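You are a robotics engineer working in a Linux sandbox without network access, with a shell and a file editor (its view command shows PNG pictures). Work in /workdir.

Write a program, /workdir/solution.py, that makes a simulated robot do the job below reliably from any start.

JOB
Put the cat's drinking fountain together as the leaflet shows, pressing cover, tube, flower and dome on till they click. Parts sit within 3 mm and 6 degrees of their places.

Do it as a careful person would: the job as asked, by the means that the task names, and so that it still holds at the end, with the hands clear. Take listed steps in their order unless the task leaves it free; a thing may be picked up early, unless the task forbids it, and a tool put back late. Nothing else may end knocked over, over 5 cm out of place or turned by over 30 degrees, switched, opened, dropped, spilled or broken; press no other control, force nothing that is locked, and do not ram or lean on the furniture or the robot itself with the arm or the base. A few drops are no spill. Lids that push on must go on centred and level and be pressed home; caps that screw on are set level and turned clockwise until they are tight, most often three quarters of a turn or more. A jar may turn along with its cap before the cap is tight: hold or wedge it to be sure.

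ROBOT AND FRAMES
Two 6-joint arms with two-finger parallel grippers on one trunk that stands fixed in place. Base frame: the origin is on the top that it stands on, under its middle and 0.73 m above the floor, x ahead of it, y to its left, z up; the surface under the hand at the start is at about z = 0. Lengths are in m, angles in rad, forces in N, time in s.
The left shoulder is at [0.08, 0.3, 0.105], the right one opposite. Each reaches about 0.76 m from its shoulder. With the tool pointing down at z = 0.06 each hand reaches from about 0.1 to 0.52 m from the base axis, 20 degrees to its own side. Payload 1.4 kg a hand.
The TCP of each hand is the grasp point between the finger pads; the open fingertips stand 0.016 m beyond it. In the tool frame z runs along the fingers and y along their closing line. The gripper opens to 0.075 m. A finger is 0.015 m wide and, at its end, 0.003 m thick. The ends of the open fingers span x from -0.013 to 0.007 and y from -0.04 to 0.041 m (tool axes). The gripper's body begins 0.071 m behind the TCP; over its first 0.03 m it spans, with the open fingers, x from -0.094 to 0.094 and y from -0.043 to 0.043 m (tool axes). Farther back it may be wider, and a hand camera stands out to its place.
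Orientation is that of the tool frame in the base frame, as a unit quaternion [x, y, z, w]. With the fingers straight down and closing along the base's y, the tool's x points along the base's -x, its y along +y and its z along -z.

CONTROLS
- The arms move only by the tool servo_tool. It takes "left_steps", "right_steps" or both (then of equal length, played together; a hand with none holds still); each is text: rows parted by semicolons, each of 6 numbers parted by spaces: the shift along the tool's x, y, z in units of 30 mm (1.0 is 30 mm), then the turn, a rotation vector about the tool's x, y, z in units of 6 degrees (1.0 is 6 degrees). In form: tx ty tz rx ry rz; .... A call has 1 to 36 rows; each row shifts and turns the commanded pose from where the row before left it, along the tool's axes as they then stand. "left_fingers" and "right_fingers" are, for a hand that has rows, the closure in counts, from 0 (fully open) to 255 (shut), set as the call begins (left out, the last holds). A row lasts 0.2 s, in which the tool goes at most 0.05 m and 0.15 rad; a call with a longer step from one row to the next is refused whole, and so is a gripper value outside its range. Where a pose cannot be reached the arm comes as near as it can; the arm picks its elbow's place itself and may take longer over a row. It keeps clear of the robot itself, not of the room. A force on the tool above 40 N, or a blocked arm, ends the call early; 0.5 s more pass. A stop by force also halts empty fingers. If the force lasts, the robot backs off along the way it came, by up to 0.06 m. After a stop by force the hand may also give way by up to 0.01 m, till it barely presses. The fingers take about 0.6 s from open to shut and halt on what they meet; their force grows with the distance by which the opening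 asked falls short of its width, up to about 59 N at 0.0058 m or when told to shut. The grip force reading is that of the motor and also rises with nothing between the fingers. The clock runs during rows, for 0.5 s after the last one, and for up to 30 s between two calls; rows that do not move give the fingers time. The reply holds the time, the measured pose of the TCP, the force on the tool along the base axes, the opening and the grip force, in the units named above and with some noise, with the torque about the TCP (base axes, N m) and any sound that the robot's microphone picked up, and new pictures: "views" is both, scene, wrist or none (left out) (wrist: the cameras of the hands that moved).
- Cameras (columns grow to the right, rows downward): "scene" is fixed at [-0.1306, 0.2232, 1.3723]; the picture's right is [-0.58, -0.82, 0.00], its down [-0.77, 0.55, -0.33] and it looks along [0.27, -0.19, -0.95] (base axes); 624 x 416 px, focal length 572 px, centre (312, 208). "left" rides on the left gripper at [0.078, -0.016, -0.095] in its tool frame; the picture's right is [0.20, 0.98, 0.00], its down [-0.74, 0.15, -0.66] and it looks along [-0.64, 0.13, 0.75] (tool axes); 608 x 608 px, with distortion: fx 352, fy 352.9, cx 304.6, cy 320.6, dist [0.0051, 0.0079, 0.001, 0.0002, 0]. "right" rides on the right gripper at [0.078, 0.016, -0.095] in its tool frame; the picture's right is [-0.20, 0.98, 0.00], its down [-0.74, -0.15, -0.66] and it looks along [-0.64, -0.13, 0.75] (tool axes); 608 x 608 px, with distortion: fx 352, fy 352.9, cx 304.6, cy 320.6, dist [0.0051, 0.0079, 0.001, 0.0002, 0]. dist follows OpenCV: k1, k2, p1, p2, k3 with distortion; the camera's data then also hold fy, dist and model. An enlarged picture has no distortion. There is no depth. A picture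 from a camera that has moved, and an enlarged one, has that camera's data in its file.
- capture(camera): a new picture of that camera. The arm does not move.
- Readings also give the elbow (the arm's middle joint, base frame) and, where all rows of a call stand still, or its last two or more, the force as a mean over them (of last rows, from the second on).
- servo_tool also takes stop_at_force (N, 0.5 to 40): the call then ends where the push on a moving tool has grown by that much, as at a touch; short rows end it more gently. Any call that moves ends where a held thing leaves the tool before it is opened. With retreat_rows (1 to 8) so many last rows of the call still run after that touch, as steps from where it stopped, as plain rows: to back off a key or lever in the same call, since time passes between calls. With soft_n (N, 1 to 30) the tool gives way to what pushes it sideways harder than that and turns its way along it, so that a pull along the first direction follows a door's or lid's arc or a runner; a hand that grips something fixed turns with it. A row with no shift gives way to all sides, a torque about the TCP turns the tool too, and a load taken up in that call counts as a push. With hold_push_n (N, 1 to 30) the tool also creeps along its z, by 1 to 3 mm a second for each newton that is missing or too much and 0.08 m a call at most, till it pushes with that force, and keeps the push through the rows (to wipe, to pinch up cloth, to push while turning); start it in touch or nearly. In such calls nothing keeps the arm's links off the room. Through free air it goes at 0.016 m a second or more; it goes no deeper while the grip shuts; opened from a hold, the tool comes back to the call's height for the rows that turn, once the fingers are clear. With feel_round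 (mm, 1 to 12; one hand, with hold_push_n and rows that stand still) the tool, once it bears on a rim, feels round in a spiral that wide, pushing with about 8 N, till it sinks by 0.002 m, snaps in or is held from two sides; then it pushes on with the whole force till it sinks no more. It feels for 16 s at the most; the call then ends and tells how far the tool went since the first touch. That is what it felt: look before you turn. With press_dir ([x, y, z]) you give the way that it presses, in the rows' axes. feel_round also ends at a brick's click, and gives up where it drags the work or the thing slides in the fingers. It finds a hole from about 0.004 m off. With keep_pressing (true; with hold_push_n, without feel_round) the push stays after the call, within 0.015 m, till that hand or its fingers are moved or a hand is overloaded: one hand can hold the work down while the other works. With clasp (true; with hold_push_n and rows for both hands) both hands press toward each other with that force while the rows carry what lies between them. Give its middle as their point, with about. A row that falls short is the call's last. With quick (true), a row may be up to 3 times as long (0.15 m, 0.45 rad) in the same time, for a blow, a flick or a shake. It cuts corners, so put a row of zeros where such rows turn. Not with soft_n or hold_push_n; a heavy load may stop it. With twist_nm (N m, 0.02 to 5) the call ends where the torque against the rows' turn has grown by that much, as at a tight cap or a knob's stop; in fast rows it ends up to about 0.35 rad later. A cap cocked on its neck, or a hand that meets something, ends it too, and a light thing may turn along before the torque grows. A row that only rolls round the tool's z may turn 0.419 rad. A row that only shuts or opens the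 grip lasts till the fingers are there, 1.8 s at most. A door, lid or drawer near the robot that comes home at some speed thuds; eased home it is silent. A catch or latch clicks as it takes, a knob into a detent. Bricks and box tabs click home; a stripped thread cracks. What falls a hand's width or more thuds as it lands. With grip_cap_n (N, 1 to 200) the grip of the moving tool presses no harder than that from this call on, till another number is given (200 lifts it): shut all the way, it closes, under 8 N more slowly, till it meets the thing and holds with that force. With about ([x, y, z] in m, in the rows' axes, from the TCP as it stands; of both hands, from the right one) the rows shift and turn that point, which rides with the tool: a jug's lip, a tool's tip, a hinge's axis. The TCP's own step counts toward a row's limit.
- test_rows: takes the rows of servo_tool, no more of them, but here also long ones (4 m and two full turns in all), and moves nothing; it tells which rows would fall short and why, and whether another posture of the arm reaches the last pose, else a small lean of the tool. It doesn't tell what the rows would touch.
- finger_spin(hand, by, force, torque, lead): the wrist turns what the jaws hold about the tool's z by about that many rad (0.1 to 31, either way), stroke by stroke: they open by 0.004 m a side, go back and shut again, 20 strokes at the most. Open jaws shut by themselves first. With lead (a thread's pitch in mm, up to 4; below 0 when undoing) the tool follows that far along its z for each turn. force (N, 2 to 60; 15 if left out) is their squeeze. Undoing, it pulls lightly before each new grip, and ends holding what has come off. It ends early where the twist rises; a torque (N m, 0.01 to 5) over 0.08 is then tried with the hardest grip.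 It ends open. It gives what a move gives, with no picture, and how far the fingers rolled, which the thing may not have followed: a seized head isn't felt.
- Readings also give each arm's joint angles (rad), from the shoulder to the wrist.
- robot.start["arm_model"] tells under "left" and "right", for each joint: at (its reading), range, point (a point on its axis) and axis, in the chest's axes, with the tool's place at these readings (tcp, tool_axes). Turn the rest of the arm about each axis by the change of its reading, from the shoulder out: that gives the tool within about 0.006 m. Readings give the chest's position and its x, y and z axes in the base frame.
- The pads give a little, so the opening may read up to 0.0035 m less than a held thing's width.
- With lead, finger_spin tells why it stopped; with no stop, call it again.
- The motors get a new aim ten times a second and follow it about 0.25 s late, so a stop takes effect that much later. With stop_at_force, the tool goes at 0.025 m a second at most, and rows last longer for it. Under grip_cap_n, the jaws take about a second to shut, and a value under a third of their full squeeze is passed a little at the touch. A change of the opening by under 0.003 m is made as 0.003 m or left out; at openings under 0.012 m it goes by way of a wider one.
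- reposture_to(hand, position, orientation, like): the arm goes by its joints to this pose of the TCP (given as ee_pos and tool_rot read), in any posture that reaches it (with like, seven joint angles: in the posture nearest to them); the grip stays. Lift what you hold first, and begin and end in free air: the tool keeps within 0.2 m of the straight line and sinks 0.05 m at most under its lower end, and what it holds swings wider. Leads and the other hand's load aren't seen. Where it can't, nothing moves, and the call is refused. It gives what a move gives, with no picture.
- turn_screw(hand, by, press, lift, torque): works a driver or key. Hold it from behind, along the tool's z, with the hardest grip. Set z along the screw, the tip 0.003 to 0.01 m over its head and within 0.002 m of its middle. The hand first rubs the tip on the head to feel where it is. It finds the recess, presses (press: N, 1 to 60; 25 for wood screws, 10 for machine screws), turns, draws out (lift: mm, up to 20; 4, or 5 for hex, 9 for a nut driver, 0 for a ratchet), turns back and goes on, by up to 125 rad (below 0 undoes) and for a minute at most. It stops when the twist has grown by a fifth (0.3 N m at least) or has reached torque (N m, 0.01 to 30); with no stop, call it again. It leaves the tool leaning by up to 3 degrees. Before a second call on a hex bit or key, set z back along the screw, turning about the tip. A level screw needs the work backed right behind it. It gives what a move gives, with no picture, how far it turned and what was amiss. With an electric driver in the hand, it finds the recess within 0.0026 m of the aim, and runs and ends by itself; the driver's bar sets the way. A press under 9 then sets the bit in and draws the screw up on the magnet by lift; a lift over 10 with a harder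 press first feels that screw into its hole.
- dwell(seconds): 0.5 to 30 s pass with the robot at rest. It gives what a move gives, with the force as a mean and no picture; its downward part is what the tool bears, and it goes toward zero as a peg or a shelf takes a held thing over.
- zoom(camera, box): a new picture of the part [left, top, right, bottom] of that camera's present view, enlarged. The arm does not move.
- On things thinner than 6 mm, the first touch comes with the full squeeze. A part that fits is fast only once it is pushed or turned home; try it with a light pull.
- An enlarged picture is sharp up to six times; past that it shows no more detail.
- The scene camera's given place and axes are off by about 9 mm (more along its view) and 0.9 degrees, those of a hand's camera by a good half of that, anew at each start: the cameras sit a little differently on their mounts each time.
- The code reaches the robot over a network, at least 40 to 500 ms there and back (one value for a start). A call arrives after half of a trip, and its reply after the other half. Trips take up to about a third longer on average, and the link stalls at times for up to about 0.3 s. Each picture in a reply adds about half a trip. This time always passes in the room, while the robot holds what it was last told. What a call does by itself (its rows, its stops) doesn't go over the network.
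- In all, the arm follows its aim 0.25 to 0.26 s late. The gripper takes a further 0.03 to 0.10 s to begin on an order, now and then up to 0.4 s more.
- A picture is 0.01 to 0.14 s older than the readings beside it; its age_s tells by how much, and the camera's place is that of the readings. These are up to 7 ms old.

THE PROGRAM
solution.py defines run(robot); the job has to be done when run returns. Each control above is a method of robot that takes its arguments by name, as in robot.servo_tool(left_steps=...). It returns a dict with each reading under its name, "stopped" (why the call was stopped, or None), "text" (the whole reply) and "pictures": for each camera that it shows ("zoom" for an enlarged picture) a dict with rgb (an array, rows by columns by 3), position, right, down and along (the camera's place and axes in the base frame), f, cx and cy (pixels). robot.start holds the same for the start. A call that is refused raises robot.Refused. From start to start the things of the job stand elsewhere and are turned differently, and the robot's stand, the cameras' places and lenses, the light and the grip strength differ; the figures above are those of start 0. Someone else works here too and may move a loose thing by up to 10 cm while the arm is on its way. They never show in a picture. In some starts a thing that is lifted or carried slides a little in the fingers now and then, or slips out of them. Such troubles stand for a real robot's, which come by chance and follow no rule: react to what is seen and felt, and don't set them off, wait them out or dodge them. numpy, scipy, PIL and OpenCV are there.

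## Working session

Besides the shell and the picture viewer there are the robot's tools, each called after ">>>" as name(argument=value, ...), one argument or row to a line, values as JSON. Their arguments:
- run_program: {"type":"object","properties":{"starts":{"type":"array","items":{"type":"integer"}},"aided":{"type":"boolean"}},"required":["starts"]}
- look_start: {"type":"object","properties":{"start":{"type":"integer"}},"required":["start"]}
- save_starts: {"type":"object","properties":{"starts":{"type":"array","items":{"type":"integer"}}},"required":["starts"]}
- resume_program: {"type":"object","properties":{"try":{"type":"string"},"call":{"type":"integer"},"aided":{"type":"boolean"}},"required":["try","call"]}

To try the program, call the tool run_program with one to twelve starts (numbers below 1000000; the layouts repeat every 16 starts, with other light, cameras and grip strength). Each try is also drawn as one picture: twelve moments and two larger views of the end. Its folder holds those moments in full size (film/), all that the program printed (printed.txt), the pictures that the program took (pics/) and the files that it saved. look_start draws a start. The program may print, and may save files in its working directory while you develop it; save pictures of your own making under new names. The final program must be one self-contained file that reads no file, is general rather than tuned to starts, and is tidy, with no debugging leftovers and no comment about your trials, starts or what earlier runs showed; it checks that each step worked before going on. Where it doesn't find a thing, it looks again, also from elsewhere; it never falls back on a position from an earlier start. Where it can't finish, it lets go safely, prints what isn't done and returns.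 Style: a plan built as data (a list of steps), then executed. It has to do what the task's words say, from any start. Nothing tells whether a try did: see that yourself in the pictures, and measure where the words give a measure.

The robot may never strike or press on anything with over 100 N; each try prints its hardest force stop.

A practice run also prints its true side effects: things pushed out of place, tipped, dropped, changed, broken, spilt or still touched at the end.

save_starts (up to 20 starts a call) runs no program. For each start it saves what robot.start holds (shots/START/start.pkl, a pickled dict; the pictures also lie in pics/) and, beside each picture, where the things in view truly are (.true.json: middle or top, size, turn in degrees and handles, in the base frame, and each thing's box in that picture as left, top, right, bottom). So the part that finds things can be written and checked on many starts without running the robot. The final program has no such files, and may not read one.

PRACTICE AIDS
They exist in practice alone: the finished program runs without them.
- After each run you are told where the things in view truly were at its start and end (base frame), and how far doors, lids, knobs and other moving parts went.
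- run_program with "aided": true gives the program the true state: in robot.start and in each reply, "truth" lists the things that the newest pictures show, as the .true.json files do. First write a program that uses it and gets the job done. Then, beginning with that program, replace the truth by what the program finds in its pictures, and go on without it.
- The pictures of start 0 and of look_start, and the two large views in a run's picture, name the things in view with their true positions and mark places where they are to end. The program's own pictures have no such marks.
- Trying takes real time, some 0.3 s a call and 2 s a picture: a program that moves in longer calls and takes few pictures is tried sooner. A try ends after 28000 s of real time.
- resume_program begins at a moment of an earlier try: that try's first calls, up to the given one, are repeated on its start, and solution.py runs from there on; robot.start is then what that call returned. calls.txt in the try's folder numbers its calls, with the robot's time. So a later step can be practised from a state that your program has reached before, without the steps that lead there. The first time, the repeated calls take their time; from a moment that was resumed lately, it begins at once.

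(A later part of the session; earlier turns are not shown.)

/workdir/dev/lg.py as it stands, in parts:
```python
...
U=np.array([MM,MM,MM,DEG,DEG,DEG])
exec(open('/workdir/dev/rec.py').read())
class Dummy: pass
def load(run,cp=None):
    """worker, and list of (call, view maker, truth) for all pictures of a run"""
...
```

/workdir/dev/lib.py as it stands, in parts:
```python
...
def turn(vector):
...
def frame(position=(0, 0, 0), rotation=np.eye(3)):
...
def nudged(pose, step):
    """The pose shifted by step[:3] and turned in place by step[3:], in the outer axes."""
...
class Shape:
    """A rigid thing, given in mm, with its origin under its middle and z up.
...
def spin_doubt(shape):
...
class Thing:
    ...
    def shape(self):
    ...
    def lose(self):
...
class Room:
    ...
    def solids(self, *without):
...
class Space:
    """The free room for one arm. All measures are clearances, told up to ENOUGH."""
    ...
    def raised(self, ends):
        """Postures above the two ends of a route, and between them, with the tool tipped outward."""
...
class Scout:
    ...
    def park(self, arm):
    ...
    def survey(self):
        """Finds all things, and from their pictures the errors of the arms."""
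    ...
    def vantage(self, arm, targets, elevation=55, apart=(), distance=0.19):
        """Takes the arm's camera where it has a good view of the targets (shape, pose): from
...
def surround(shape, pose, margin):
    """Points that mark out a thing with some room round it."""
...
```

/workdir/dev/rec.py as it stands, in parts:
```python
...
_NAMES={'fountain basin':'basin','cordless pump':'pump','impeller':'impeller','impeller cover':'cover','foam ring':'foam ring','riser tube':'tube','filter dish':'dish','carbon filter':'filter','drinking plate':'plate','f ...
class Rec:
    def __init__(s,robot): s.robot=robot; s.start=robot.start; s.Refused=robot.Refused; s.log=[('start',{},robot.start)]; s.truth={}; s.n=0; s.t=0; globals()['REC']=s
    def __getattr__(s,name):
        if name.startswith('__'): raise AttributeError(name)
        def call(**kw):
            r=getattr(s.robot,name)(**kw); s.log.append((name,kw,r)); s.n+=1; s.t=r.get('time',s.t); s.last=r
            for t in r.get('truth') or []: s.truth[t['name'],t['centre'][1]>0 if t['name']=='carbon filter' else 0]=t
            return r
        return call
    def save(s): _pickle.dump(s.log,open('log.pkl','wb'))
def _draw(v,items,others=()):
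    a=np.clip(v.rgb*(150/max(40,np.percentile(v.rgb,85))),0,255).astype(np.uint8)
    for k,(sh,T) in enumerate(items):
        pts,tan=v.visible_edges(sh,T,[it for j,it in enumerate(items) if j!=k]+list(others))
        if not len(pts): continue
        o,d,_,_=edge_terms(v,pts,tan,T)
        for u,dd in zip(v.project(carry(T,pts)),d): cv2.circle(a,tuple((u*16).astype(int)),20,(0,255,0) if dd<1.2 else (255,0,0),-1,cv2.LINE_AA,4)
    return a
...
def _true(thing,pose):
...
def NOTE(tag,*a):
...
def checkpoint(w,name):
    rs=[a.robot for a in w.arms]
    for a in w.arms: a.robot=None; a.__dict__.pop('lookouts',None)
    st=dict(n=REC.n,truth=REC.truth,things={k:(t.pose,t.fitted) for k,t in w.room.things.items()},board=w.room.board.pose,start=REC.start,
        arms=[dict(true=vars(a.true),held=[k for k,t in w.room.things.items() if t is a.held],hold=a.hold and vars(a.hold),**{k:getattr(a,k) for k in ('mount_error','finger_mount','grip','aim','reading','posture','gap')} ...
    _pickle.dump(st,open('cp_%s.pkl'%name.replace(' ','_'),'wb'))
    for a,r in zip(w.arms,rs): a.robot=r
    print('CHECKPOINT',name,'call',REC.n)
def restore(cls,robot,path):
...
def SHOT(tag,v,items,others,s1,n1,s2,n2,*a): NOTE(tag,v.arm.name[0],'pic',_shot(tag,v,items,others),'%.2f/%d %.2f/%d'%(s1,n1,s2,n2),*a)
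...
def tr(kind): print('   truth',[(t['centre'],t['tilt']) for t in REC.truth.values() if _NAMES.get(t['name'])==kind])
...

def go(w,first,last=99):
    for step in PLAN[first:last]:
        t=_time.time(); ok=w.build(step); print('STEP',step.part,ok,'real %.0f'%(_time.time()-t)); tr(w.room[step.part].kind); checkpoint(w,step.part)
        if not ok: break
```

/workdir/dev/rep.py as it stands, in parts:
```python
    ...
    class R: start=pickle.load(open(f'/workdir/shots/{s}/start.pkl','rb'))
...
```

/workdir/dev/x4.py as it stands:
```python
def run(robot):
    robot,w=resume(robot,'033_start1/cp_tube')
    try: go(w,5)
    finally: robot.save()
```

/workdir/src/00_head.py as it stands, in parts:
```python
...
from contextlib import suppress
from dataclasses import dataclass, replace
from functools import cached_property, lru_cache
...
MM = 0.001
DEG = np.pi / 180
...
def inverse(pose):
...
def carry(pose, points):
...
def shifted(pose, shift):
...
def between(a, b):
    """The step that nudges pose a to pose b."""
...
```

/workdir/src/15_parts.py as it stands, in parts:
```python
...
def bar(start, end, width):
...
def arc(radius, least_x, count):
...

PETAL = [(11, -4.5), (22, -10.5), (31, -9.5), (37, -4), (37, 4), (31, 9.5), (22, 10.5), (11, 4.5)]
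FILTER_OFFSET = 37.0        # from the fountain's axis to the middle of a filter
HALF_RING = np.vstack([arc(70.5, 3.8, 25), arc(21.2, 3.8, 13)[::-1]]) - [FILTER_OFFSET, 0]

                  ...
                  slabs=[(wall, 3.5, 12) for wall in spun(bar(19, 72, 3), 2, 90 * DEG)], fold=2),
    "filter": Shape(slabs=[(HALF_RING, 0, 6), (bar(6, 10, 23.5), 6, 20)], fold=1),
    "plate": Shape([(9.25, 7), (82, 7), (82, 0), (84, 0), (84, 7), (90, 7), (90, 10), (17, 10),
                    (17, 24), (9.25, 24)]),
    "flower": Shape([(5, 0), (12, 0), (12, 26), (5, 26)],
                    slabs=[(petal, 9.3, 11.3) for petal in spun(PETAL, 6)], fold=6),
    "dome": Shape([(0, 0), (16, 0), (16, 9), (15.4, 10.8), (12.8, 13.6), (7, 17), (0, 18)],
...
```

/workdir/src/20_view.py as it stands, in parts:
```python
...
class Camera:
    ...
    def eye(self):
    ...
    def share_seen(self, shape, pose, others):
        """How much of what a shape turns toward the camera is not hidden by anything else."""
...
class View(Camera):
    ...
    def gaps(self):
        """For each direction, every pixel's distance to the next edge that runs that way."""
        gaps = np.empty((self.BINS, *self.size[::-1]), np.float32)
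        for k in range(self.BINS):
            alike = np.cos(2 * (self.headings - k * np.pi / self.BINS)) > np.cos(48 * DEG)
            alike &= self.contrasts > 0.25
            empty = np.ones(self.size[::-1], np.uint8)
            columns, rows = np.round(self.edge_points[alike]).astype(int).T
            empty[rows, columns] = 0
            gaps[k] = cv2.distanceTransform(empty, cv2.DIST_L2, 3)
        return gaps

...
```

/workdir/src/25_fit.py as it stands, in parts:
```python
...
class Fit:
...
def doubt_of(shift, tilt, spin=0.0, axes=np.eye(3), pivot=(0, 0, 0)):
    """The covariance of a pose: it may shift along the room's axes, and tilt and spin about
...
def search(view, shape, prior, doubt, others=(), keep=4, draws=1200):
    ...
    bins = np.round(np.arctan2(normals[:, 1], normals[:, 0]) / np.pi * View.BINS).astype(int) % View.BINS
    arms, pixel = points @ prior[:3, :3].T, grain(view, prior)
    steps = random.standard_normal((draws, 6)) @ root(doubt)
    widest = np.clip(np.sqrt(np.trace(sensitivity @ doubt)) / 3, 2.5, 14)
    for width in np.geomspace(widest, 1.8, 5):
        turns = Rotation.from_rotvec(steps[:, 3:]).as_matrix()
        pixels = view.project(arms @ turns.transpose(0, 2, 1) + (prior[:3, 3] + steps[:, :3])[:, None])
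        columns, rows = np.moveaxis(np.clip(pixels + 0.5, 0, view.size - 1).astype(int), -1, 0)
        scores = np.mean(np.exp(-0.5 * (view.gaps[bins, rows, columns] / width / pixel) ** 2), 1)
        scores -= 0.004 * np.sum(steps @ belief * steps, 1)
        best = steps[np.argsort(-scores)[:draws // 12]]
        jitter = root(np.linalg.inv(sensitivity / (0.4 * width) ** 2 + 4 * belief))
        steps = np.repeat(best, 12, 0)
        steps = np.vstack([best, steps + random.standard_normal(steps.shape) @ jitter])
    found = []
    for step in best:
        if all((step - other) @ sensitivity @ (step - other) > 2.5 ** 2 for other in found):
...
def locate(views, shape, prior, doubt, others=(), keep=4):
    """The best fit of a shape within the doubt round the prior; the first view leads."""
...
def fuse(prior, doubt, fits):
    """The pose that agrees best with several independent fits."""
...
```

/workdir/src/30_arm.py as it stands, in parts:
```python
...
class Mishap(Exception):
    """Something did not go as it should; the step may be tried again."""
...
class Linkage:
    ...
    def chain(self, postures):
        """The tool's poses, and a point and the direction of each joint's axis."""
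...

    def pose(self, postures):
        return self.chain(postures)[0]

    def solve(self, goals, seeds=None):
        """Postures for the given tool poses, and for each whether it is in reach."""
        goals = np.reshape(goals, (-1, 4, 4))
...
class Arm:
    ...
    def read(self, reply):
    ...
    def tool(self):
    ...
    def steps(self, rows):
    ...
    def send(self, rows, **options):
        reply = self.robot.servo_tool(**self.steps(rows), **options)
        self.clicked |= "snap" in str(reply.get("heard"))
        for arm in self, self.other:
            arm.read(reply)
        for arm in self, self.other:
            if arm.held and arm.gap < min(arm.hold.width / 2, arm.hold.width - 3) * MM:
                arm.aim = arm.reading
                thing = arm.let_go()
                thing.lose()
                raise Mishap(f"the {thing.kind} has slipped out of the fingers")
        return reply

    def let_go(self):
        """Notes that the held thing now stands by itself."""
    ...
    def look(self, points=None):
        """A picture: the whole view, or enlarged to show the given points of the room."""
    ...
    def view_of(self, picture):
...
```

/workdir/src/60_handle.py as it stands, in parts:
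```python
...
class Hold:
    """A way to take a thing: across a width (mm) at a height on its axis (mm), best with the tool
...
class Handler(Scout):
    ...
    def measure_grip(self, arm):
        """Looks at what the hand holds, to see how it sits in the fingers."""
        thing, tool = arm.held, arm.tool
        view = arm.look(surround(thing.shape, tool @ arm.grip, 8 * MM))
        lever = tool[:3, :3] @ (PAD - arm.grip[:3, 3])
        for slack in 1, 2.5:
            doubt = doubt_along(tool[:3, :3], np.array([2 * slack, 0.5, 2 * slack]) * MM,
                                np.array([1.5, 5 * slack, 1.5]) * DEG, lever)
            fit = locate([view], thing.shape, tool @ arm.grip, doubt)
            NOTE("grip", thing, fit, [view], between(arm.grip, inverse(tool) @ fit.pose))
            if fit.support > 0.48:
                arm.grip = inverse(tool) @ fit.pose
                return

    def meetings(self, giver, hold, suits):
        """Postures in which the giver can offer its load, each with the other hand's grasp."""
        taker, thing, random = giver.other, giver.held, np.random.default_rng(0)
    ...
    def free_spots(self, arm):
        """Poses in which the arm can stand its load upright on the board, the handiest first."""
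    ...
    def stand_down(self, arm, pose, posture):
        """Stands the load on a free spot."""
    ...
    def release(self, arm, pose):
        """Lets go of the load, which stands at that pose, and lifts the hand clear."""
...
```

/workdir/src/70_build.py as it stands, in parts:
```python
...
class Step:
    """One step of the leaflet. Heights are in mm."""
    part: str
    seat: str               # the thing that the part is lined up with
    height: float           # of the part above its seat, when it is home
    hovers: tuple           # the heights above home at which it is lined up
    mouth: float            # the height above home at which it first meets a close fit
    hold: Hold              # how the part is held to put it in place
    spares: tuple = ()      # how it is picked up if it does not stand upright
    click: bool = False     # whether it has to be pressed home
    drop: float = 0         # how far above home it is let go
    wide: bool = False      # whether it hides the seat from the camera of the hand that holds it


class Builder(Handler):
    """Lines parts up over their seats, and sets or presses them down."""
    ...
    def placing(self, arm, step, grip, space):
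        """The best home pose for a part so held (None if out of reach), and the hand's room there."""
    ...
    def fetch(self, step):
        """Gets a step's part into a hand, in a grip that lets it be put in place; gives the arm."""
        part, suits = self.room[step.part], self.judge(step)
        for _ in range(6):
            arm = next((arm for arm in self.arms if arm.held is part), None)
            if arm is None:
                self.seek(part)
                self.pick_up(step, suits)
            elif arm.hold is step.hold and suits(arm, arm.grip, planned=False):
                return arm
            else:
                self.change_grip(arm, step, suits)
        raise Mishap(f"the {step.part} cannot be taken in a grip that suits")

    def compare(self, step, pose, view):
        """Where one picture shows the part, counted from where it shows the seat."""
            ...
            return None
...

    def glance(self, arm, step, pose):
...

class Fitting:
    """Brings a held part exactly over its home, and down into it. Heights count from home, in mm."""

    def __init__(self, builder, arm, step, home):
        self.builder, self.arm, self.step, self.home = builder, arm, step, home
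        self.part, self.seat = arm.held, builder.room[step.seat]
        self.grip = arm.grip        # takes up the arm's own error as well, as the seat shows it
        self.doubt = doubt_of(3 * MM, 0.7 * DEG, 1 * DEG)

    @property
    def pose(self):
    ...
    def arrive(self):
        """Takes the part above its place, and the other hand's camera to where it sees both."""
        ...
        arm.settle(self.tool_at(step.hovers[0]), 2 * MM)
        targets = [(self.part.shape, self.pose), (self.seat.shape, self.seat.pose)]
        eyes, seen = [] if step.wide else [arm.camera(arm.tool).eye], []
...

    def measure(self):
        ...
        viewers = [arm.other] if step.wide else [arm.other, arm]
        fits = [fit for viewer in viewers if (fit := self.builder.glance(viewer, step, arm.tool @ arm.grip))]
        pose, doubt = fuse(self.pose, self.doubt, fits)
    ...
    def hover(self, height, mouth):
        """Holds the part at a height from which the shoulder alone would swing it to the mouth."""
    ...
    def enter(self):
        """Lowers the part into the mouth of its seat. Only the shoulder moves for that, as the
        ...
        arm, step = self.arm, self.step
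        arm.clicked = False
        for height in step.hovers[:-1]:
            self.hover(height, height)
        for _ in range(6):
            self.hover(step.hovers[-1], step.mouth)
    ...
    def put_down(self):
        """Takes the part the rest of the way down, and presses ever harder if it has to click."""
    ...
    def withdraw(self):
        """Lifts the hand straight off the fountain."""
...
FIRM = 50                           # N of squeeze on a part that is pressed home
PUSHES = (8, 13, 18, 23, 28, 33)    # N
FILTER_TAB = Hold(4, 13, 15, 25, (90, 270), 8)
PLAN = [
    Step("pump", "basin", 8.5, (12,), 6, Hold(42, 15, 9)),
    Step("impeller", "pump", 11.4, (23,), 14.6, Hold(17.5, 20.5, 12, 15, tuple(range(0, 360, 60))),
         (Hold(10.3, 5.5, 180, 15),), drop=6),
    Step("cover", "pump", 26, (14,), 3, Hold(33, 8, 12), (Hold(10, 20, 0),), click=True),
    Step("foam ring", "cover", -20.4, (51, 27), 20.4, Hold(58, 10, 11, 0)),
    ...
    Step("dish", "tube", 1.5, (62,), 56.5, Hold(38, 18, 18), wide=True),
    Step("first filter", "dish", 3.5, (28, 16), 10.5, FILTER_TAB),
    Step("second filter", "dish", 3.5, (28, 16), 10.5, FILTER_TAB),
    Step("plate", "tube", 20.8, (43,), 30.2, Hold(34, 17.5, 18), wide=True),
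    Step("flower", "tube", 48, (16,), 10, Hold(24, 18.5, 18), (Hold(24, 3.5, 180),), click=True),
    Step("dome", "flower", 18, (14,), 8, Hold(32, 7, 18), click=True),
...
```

```bash
cd /workdir && cp -r src /tmp/src_ctx5 && python - <<'E'
import re
def sub(path,old,new,count=1):
    s=open(path).read()
    assert s.count(old)>=1,(path,old)
    open(path,'w').write(s.replace(old,new,count))
sub('src/00_head.py','from dataclasses import dataclass, replace','from dataclasses import dataclass')
p='src/15_parts.py'
sub(p,"PETAL = [(11, -4.5), (22, -10.5), (31, -9.5), (37, -4), (37, 4), (31, 9.5), (22, 10.5), (11, 4.5)]","PETAL = [(11, -4.9), (22, -10.45), (31, -9.4), (37, -4), (37, 4), (31, 9.4), (22, 10.45), (11, 4.9)]")
sub(p,"arc(70.5, 3.8, 25), arc(21.2, 3.8, 13)","arc(70.5, 3.7, 25), arc(21.8, 3.7, 13)")
sub(p,"(HALF_RING, 0, 6), (bar(6, 10, 23.5), 6, 20)","(HALF_RING, 0, 8.6), (bar(6.1, 9.9, 24), 8.6, 20)")
sub(p,"Shape([(5, 0), (12, 0), (12, 26), (5, 26)],","Shape([(8.3, 0), (12, 0), (12, 26), (4.95, 26), (4.95, 8), (8.3, 8)], faint=(4, 5),")
sub(p,"(petal, 9.3, 11.3)","(petal, 8.5, 10.5)")
p='src/20_view.py'
sub(p,"gaps = np.empty((self.BINS, *self.size[::-1]), np.float32)","gaps = np.empty((self.BINS, *self.size[::-1]), np.uint8)")
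sub(p,"""every pixel's distance to the next edge that runs that way.\"\"\"""","""every pixel's distance (in quarters) to the next edge that runs so.\"\"\"""")
sub(p,"gaps[k] = cv2.distanceTransform(empty, cv2.DIST_L2, 3)","gaps[k] = np.minimum(4 * cv2.distanceTransform(empty, cv2.DIST_L2, 3) + 0.5, 255)")
sub('src/25_fit.py',"(view.gaps[bins, rows, columns] / width / pixel) ** 2","(view.gaps[bins, rows, columns] / (4 * width * pixel)) ** 2")
p='src/30_arm.py'
sub(p,"""    def pose(self, postures):
        return self.chain(postures)[0]
""","""    def pose(self, postures):
        if len(postures) > 4000:
            return np.vstack([self.pose(batch) for batch in np.array_split(postures, 100)])
        return self.chain(postures)[0]
""")
sub(p,"""        reply = self.robot.servo_tool(**self.steps(rows), **options)
""","""        try:
            reply = self.robot.servo_tool(**self.steps(rows), **options)
        except self.robot.Refused as refusal:
            raise Mishap(f"a move of the {self.name} arm was refused ({refusal})") from None
""")
sub(p,"""                arm.aim = arm.reading
                thing = arm.let_go()
                thing.lose()
                raise Mishap(f"the {thing.kind} has slipped out of the fingers")
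        return reply
""","""                raise arm.slipped()
        return reply

    def slipped(self):
        \"\"\"Notes that the held thing is gone; gives the mishap to be raised.\"\"\"
        self.aim, thing = self.reading, self.let_go()
        thing.lose()
        return Mishap(f"the {thing.kind} has slipped out of the fingers")
""")
p='src/60_handle.py'
sub(p,"""        for slack in 1, 2.5:
""","""        for slack in 1, 2.5, 4:
""")
sub(p,"""                arm.grip = inverse(tool) @ fit.pose
                return
""","""                arm.grip = inverse(tool) @ fit.pose
                return
        if not arm.hold.squeeze and fit.support < 0.3:
            raise arm.slipped()
""")
E
python - <<'E'
s=open('/workdir/src/70_build.py').read()
a=s.index('    def compare(self, step, pose, view):'); b=s.index('class Fitting:')
new='''    def glance(self, arm, step, thing, pose):
        """Where a picture shows a thing near a pose, counted from where it shows the step's guide."""
        guide, seat = self.room[step.guide or step.seat], self.room[step.seat]
        points = np.vstack([surround(thing.shape, pose, 5 * MM), surround(guide.shape, guide.pose, 5 * MM)])
        if seat is self.room.basin:
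            points = points[np.linalg.norm(points - pose[:3, 3], axis=1) < 0.045]
        view, others = arm.look(points), self.room.solids(guide, thing)
        view.blockers = [body for body in view.blockers if body[0] is not thing.shape]
        doubt = doubt_of(2.5 * MM, 0.5 * DEG, spin_doubt(guide.shape) / 8, guide.pose[:3, :3],
                         Z * guide.shape.height)
        base = locate([view], guide.shape, guide.pose, doubt, others + [(thing.shape, pose)])
        doubt = doubt_of((1 if arm.held is thing else 2.5) * MM, 1.5 * DEG, spin_doubt(thing.shape) / 4,
                         pose[:3, :3])
        fit = locate([view], thing.shape, pose, doubt, others + [(guide.shape, base.pose)])
        mouth = carry(seat.pose, Z * (step.height + step.mouth) * MM)
        error = mouth - carry(base.pose @ inverse(guide.pose), mouth)
        SHOT("compare", view, [(thing.shape, fit.pose), (guide.shape, base.pose)], others, round(fit.support, 2), fit.count, round(base.support, 2), base.count, error, between(pose, shifted(fit.pose, error)))
        if min(fit.support, base.support) < 0.4 or min(fit.count, base.count) < 25:
            return None
        effect = np.c_[np.eye(3), np.cross(np.eye(3), mouth - guide.pose[:3, 3]).T]
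        line = (pose[:3, 3] - view.eye) * 0.008
        doubt = fit.doubt + doubt_of(0.15 * MM, 0.4 * DEG, 0.4 * DEG)
        doubt[:3, :3] += effect @ base.doubt @ effect.T + np.outer(line, line)
        return Fit(shifted(fit.pose, error), fit.support, fit.count, doubt)

    def glances(self, step, thing):
        """Fits of a standing thing to the step's guide: first from where the cameras are, then
        from new sides."""
        eyes, targets = [], [(thing.shape, thing.pose)]
        arms = sorted(self.arms, key=lambda arm: np.linalg.norm(arm.tool[:3, 3] - thing.middle))
        for arm, move in (arms[0], False), (arms[1], False), (arms[0], True), (arms[0], True):
            if move:
                self.vantage(arm, targets, 50, eyes, 0.17 + thing.shape.radius)
            camera = arm.camera(arm.tool)
            if camera.share_seen(*targets[0], []) > 0.3 and np.linalg.norm(camera.eye - thing.middle) < 0.32:
                eyes.append(camera.eye)
                yield from filter(None, [self.glance(arm, step, thing, thing.pose)])

    def refer(self, step):
        """Measures how a seat stands to the step's guide, before the part comes to hide it."""
        seat = self.room[step.seat]
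        fits = list(islice(self.glances(step, seat), 2))
        pose, _ = fuse(seat.pose, doubt_of([2 * MM, 2 * MM, 0.7 * MM], 0.7 * DEG), fits)
        NOTE("refer", len(fits), between(seat.pose, pose))
        seat.pose = pose

    def install(self, arm, step):
        """Takes the held part to its place, sets or presses it down and lets go."""
        home = self.placing(arm, step, arm.grip, Space(self.room, arm, alone=True))[0]
        fitting = Fitting(self, arm, step, home)
        fitting.arrive()
        try:
            fitting.enter()
            fitting.put_down()
        except Mishap:
            if not (step.click and arm.clicked):
                fitting.withdraw()
                raise
        self.room[step.part].fitted = step.click
        self.release(arm, fitting.home)
        self.check(step)

    def check(self, step):
        """Makes sure that a part that has been let go sits in its place."""
        part, fits = self.room[step.part], []
        pose = part.pose
        for fit in self.glances(step, part):
            fits.append(fit)
            pose, _ = fuse(part.pose, doubt_of(5 * MM, 5 * DEG, 5 * DEG), fits)
            miss = between(part.pose, pose)
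            NOTE("check", miss)
            if np.linalg.norm(miss[:3]) < 2.4 * MM and np.linalg.norm(miss[3:5]) < 3.5 * DEG:
                part.fitted = True
                return
        if not part.fitted:
            part.pose = pose
            raise Mishap(f"the {step.part} does not sit in its place")

    def build(self, step):
        """Does one step, trying again after a mishap; tells whether it was done."""
        part = self.room[step.part]
        for arm in self.arms:
            arm.failures = []
        for _ in range(6):
            try:
                if step.guide and not any(arm.held for arm in self.arms):
                    self.refer(step)
                self.install(self.fetch(step), step)
            except Mishap as mishap:
                print(f"{step.part}: {mishap}")
            if part.fitted:
                break
        return part.fitted

    def finish(self):
        """Stands down whatever is still held, and takes both hands clear."""
        for arm in self.arms:
            for spot in islice(self.free_spots(arm), 8) if arm.held else ():
                with suppress(Mishap):
                    self.stand_down(arm, *spot)
                if not arm.held:
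                    break
        for arm in self.arms * 2:
            with suppress(Mishap):
                self.park(arm)


'''
s=s[:a]+new+s[b:]
s=s.replace('''    wide: bool = False      # whether it hides the seat from the camera of the hand that holds it
''','''    guide: str = ""         # what it is lined up with instead, if it hides the seat altogether
    wide: bool = False      # whether it hides both from the camera of the hand that holds it
''')
s=s.replace("self.part, self.seat = arm.held, builder.room[step.seat]","self.part, self.guide = arm.held, builder.room[step.guide or step.seat]")
s=s.replace("(self.seat.shape, self.seat.pose)]","(self.guide.shape, self.guide.pose)]")
s=s.replace("self.builder.glance(viewer, step, arm.tool @ arm.grip))]","self.builder.glance(viewer, step, self.part, arm.tool @ arm.grip))]")
s=s.replace('''        for height in step.hovers[:-1]:
            self.hover(height, height)
''','')
s=s.replace('''        arm.clicked = False
        for _ in range(6):''','''        for _ in range(6):''')
s=s.replace('''        self.doubt = doubt_of(3 * MM, 0.7 * DEG, 1 * DEG)
''','''        self.doubt = doubt_of(3 * MM, 0.7 * DEG, 1 * DEG)
        arm.clicked = False
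''')
s=s.replace("PUSHES = (8, 13, 18, 23, 28, 33)    # N","PUSHES = range(8, 39, 5)            # N")
s=s.replace('"dish", 3.5, (28, 16), 10.5','"dish", 3.5, (27,), 10.5')
s=s.replace('Hold(34, 17.5, 18), wide=True)','Hold(34, 17.5, 18), guide="basin", wide=True)')
s=s.replace('Step("flower", "tube", 48, (16,), 10, Hold(24, 18.5, 18), (Hold(24, 3.5, 180),), click=True)','Step("flower", "tube", 50, (14,), 8, Hold(24, 18.5, 18), (Hold(24, 3.5, 180),), click=True, guide="plate")')
s=s.rstrip()+'''


def run(robot):
    builder, todo = Builder(robot), list(PLAN)
    try:
        builder.survey()
        while todo and builder.build(todo[0]):
            todo.pop(0)
    except Mishap as mishap:
        print(mishap)
    builder.finish()
    print("Not done: " + ", ".join(step.part for step in todo) if todo else "The fountain is put together.")
'''
open('/workdir/src/70_build.py','w').write(s)
E
cd /workdir && python - <<'E'
s=open('dev/rec.py').read()
a=s.index('class Rec:'); b=s.index('def _draw')
s=s[:a]+'''import resource as _res, traceback as _tb
cv2.setNumThreads(1)
class Rec:
    def __init__(s,robot):
        s.robot=robot; s.start=robot.start; s.Refused=robot.Refused; s.file=open('log.pks','wb'); s.truth={}; s.n=0; s.t=0; globals()['REC']=s; s.t0=_time.time(); s.put('start',{},robot.start)
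    def put(s,name,kw,r):
        r=dict(r)
        if r.get('pictures'): r['pictures']={k:{**p,'rgb':cv2.imencode('.png',np.asarray(p['rgb'],np.uint8),[16,1])[1]} for k,p in r['pictures'].items()}
        _pickle.dump((s.n,name,kw,r),s.file); s.file.flush()
    def __getattr__(s,name):
        if name.startswith('__'): raise AttributeError(name)
        def call(**kw):
            r=getattr(s.robot,name)(**kw); s.n+=1; s.put(name,kw,r); s.t=r.get('time',s.t); s.last=r
            for t in r.get('truth') or []: s.truth[t['name'],t['centre'][1]>0 if t['name']=='carbon filter' else 0]=t
            if r.get('stopped') or r.get('heard'): NOTE('  !!',r.get('stopped'),r.get('heard'))
            return r
        return call
    def save(s): pass
import builtins as _bi
_OUT=[]
def print(*a,**k):
    if not _OUT: _OUT.append(open('notes.txt','w') if 'REC' in globals() else None)
    _bi.print(*a,**{**k,'file':_OUT[0],'flush':True})
'''+s[b:]
s=s.replace("    for a in w.arms: a.robot=None; a.__dict__.pop('lookouts',None)\n","").replace("    rs=[a.robot for a in w.arms]\n","").replace("    for a,r in zip(w.arms,rs): a.robot=r\n","")
a=s.index('def go(w')
s=s[:a]+'''def usage(): return 'real %.0f cpu %.0f rss %.0f'%(_time.time()-REC.t0,_time.process_time(),_res.getrusage(0).ru_maxrss/1e3)
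def go(w,first,last=99):
    for step in PLAN[first:last]:
        ok=w.build(step); NOTE('STEP',step.part,ok,usage()); tr(w.room[step.part].kind); checkpoint(w,step.part)
        if not ok: break
    w.finish(); _bi.print('ENDED',step.part,ok,usage())
def full(robot,last=99):
    robot=Rec(robot); w=Builder(robot)
    try:
        w.survey(); NOTE('STEP survey',usage())
        for t in w.room.things.values(): print('  ',t.kind,'missing' if t.pose is None else _true(t,t.pose))
        checkpoint(w,'survey'); go(w,0,last)
    except Exception: print(_tb.format_exc()); raise
'''
open('dev/rec.py','w').write(s)
open('dev/x4.py','w').write('def run(robot): full(robot)\n')
s=open('dev/lg.py').read()
s+='''
def records(d):
    with open(d+'/log.pks','rb') as f:
        while True:
            try: yield pickle.load(f)
            except Exception: return
def unpack(p): return {**p,'rgb':cv2.imdecode(p['rgb'],1)}
def load2(run,cp='survey'):
    d=glob.glob(f'/workdir/runs/{run}')[0]; w=restore(Builder,Dummy(),(glob.glob(f'/workdir/runs/{cp}.pkl') or [d+f'/cp_{cp}.pkl'])[0])
    out={}; tr={}; last=None; R={}
    for n,name,kw,r in records(d):
        for t in r.get('truth') or []: tr[t['name'],t['centre'][1]>0 if t['name']=='carbon filter' else 0]=t
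        if 'left_ee_pos' in r: last=r
        R[n]=(name,kw,r)
        if name in('zoom','capture'):
            def mk(r=r,kw=kw,last=last):
                for a in w.arms: a.read(last)
                a=w.arms[kw['camera']=='right']; return a.view_of(unpack(list(r['pictures'].values())[0]))
            out[n]=(mk,dict(tr))
    return w,out,R
'''
open('dev/lg.py','w').write(s)
E
./build.sh dev/rec.py dev/x4.py && python -c "import solution" && grep -n "TRACE" src/*.py; cat dev/t18.py dev/t19.py dev/t20.py | head -60
```

```text
src/45_room.py:147:            TRACE.append((thing.kind, guesses[0], score, fit))
src/45_room.py:169:TRACE = []
from rep import *
import lib,sys
def understand(arms,views,verbose=False):
    room=Room(); b=room['basin']; top=TopView(views,.085); best=None
    for g in top.candidates('basin',top.covered([]),3):
        b.pose=shifted(g,Z*BOARD_TOP); s=room.sightings(b,views,doubt_of([.014,.014,.008],2.5*DEG))
        if best is None or len(s[2])>len(best[2]): best=s
        if len(s[2])>5: break
    calibrate(arms,[best])
    for v in views: v.arm.place_view(v)
    room.find(b,TopView(views,.085),views); top=TopView(views,.01); room.find(room['board'],top,views); top=TopView(views,.025)
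    for k in ('plate','dish','filter','second filter'): room.find(room[k],top,views)
    print([k for k,t in room.things.items() if t.pose is not None])
    S=[room.sightings(t,views,doubt_of(.004,.8*DEG,spin_doubt(t.shape)/8)) for t in [room['board']]+room.standing() if t.pose is not None and t.pose[2,2]>np.cos(2*DEG)]
    print([len(x[2]) for x in S])
    calibrate(arms,[x for x in S if len(x[2])>1])
    for v in views: v.arm.place_view(v)
    room.find(b,TopView(views,.085),views); top=TopView(views,.025); lib.TRACE.clear()
    for k,t in sorted(room.things.items(),key=lambda kt:list(LOOKS).index(kt[1].kind)):
        if k!='basin': room.find(t,top,views)
    return room,top
def report(room,tr):
    for k,t in room.things.items():
        ts=[x for x in tr if NAMES.get(x['name'])==t.kind]; c=' '.join('%.2f'%f.support for kk,g,f in lib.TRACE if kk==t.kind and f)
        if t.pose is None: print('  ',k,'MISSING',c,[x['centre'] for x in ts]); continue
        if not ts: print('  ',k,t.middle*1000,c); continue
        x=min(ts,key=lambda x:np.linalg.norm(x['centre']-t.middle)); e=(t.middle-x['centre'])*1000; dt=angle(t.pose[:3,2],Z)/DEG-x['tilt']
        if t.kind=='board': e[2]+=7.5
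        print('  ',k,e.round(1),'tilt',x['tilt'],round(dt,1),c,'<<<<<<' if np.abs(e).max()>5 or abs(dt)>8 else '')
if __name__=='__main__':
  ims=[]
  for s in [int(a) for a in sys.argv[1:]] or sorted(SURV):
    arms,views,tr=survey(SURV[s]); t=time.time(); room,top=understand(list(arms.values()),views); print(s,time.time()-t); report(room,tr); ims.append(topimg(top))
  mont(ims,'../pics/a.png',cols=3,size=500)
from t18 import *
for s in sorted(SURV):
    arms,views,tr=survey(SURV[s]); room,top=understand(list(arms.values()),views)
    for a in arms.values(): a.robot=None
    for v in views: v.__dict__.pop('gaps',None)
    pickle.dump((arms,views,tr,room),open(f'/tmp/u{s}.pkl','wb'))
from t18 import *
ims=[]
for s in (2,10,12,7):
    arms,views,tr,room=pickle.load(open(f'/tmp/u{s}.pkl','rb'))
    B=room['board'].pose
    T={NAMES[t['name']]:t for t in tr if t['name'] in NAMES}
    for k,P in (('peg',B@frame([-.108,-.065,.009])),('holder',B@frame([-.108,.065,.009])),('pump',truthpose(T['pump'])),('impeller',truthpose(T['impeller']))):
        for v in best_views(views,SHAPES[k],P,2):
            c=v.project(P[:3,3]+Z*.01).astype(int); a=draw(v,[(SHAPES[k],P)] if k!='impeller' else [],1.2,4); c=c*4
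            ims.append(a[max(c[1]-160,0):c[1]+160,max(c[0]-160,0):c[0]+160])
mont(ims,'../pics/a.png',cols=8,size=200)
```

```bash
cd /workdir && python - <<'E'
def sub(path,old,new,count=1):
    s=open(path).read()
    assert s.count(old)>=1,(path,old)
    open(path,'w').write(s.replace(old,new,count))
p='src/70_build.py'
sub(p,'''        error = mouth - carry(base.pose @ inverse(guide.pose), mouth)
''','''        seen = carry(base.pose @ inverse(guide.pose), mouth)
        counted = frame(mouth, turn(between(base.pose, guide.pose)[5] * Z)) @ shifted(fit.pose, -seen)
''')
sub(p,"error, between(pose, shifted(fit.pose, error)))","mouth - seen, between(pose, counted))")
sub(p,"Fit(shifted(fit.pose, error), fit.support","Fit(counted, fit.support")
sub(p,'''                part.fitted = True
                return''','''                part.pose, part.fitted = nudged(part.pose, miss * np.eye(6)[5]), True
                return''')
E
./build.sh dev/rec.py dev/x4.py; cd dev; cat rep.py; cat t21.py t22.py t23.py
```

```text
from geo import *
np.set_printoptions(precision=2,suppress=True,linewidth=170)
U=np.array([MM,MM,MM,DEG,DEG,DEG])
def survey008(s):
    class R: start=pickle.load(open(f'/workdir/shots/{s}/start.pkl','rb'))
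    arms={h:Arm(R,h) for h in ('left','right')}; views=[]; tr={}
    for h,a in arms.items(): a.mount_error=inverse(MOUNTS[s,h]@frame([0,0,-.001]))
    for l in pickle.load(open(f'/workdir/runs/008_start{s}/log.pkl','rb')):
        for t in l.get('truth') or []: tr[t['name'],t['centre'][1]>0 if t['name']=='carbon filter' else 0]=t
        if l['tag'][:1]=='s' and l['cam']!='scene': a=arms[l['cam']]; a.read(l['r']); views.append(a.view_of(l['pic'])); views[-1].tag=l['tag']
    return arms,views,list(tr.values())
def topimg(m): a=np.exp(m.colour)-6; return (255*(a/np.percentile(a,99.5)).clip(0,1)**.8*m.seen[...,None])[::-1,::-1]
import glob
class Replay:
    def __init__(s,log): s.log=log; s.i=1; s.start=log[0][2]
    def __getattr__(s,name):
        def call(**kw):
            while s.log[s.i][0]!=name: s.i+=1
            s.i+=1; return s.log[s.i-1][2]
        return call
def survey(path):
    log=pickle.load(open(path+'/log.pkl','rb')); R=Replay(log); arms={h:Arm(R,h) for h in ('left','right')}; views=[]; tr={}
    arms['left'].other=arms['right']; arms['right'].other=arms['left']; i=1
    while i<len(log):
        name,kw,r=log[i]
        for t in r.get('truth') or []: tr[t['name'],t['centre'][1]>0 if t['name']=='carbon filter' else 0]=t
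        if name=='servo_tool':
            for a in arms.values(): a.read(r)
        if name=='capture':
            a=arms[kw['camera']]
            if i+1<len(log) and log[i+1][0]=='zoom': R.i=i; a.measure_mount(); i+=1
            else: views.append(a.view_of(r['pictures'][a.name]))
        i+=1
    return arms,views,list(tr.values())
SURV={int(p.split('start')[1]):p for p in glob.glob('/workdir/runs/01[01]_start*')}
NAMES['drying board']='board'
def tpose(t): return frame([*t['centre'][:2],0]) if t['name']=='drying board' else truthpose(t)
from t18 import *
for s in sorted(SURV):
    arms,views,tr,room=pickle.load(open(f'/tmp/u{s}.pkl','rb'))
    B=room['board'].pose; out=[]
    for k,P in (('peg',B@frame([-.110,-.065,.009])),('holder',B@frame([-.110,.065,.009]))):
        vs=best_views(views,SHAPES[k],P,5); f=locate(vs,SHAPES[k],P,doubt_of([.003,.003,.001],.001))
        out+=[k,carry(inverse(B),f.pose[:3,3])*1000,round(f.support,2)]
    print(s,*out,turn_vector(B[:3,:3])/DEG)
from rep import *
import lib,sys
def report(room,tr):
    for k,t in room.things.items():
        ts=[x for x in tr if NAMES.get(x['name'])==t.kind]
        if not ts: continue
        c=' '.join('%.1f/%.2f%s'%(sc,f.support,'*' if any(np.linalg.norm(g[:2,3]-x['centre'][:2])<.02 for x in ts) else str((g[:2,3]*1000).astype(int))) for kk,g,sc,f in lib.TRACE if kk==t.kind and f)
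        if t.pose is None: print('  ',k,'MISSING',c); continue
        x=min(ts,key=lambda x:np.linalg.norm(x['centre']-t.middle)); e=(t.middle-x['centre'])*1000; dt=angle(t.pose[:3,2],Z)/DEG-x['tilt']
        bad=np.abs(e).max()>5 or abs(dt)>8
        if bad: print('  ',k,e.round(1),'tilt',x['tilt'],round(dt,1),c,'<<<<<<' if bad else '')
if __name__=='__main__':
  for s in [int(a) for a in sys.argv[1:]] or sorted(SURV):
    arms,views,tr,old=pickle.load(open(f'/tmp/u{s}.pkl','rb')); t=time.time(); lib.TRACE.clear()
    room=Room(); room.board.pose=old.things['board'].pose; room.basin.pose=old.things['basin'].pose; top=TopView(views,.025)
    for k,th in room.things.items():
        if k!='basin': room.find(th,top,views)
    print(s,time.time()-t); report(room,tr)
from rep import *
ims=[]
for s in (7,11):
    arms,views,tr,room0=pickle.load(open(f'/tmp/u{s}.pkl','rb')); top=TopView(views,.025)
    room=Room(); room.board.pose=room0.things['board'].pose
    for k,k0 in (('basin',)*2,('plate',)*2,('dish',)*2,('first filter','filter'),('second filter',)*2,('pump',)*2,('tube',)*2,('cover',)*2,('dome',)*2,('foam ring',)*2): room[k].pose=room0.things[k0].pose
    tk=top.covered(room.cloud())
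    f=top.feature((0,0,1)); f=(f-3.5)*130; g=top.feature(())*300
    for x in (f,g):
        a=np.dstack([x,x,x]).clip(0,255); a[...,0]=np.maximum(a[...,0],tk*120); ims.append(a[20:240][::-1,::-1])
a=np.vstack([np.hstack(ims[:2]),np.hstack(ims[2:])]).astype(np.uint8); Image.fromarray(cv2.resize(a,None,fx=1.5,fy=1.5)).save('../pics/a.png')
```

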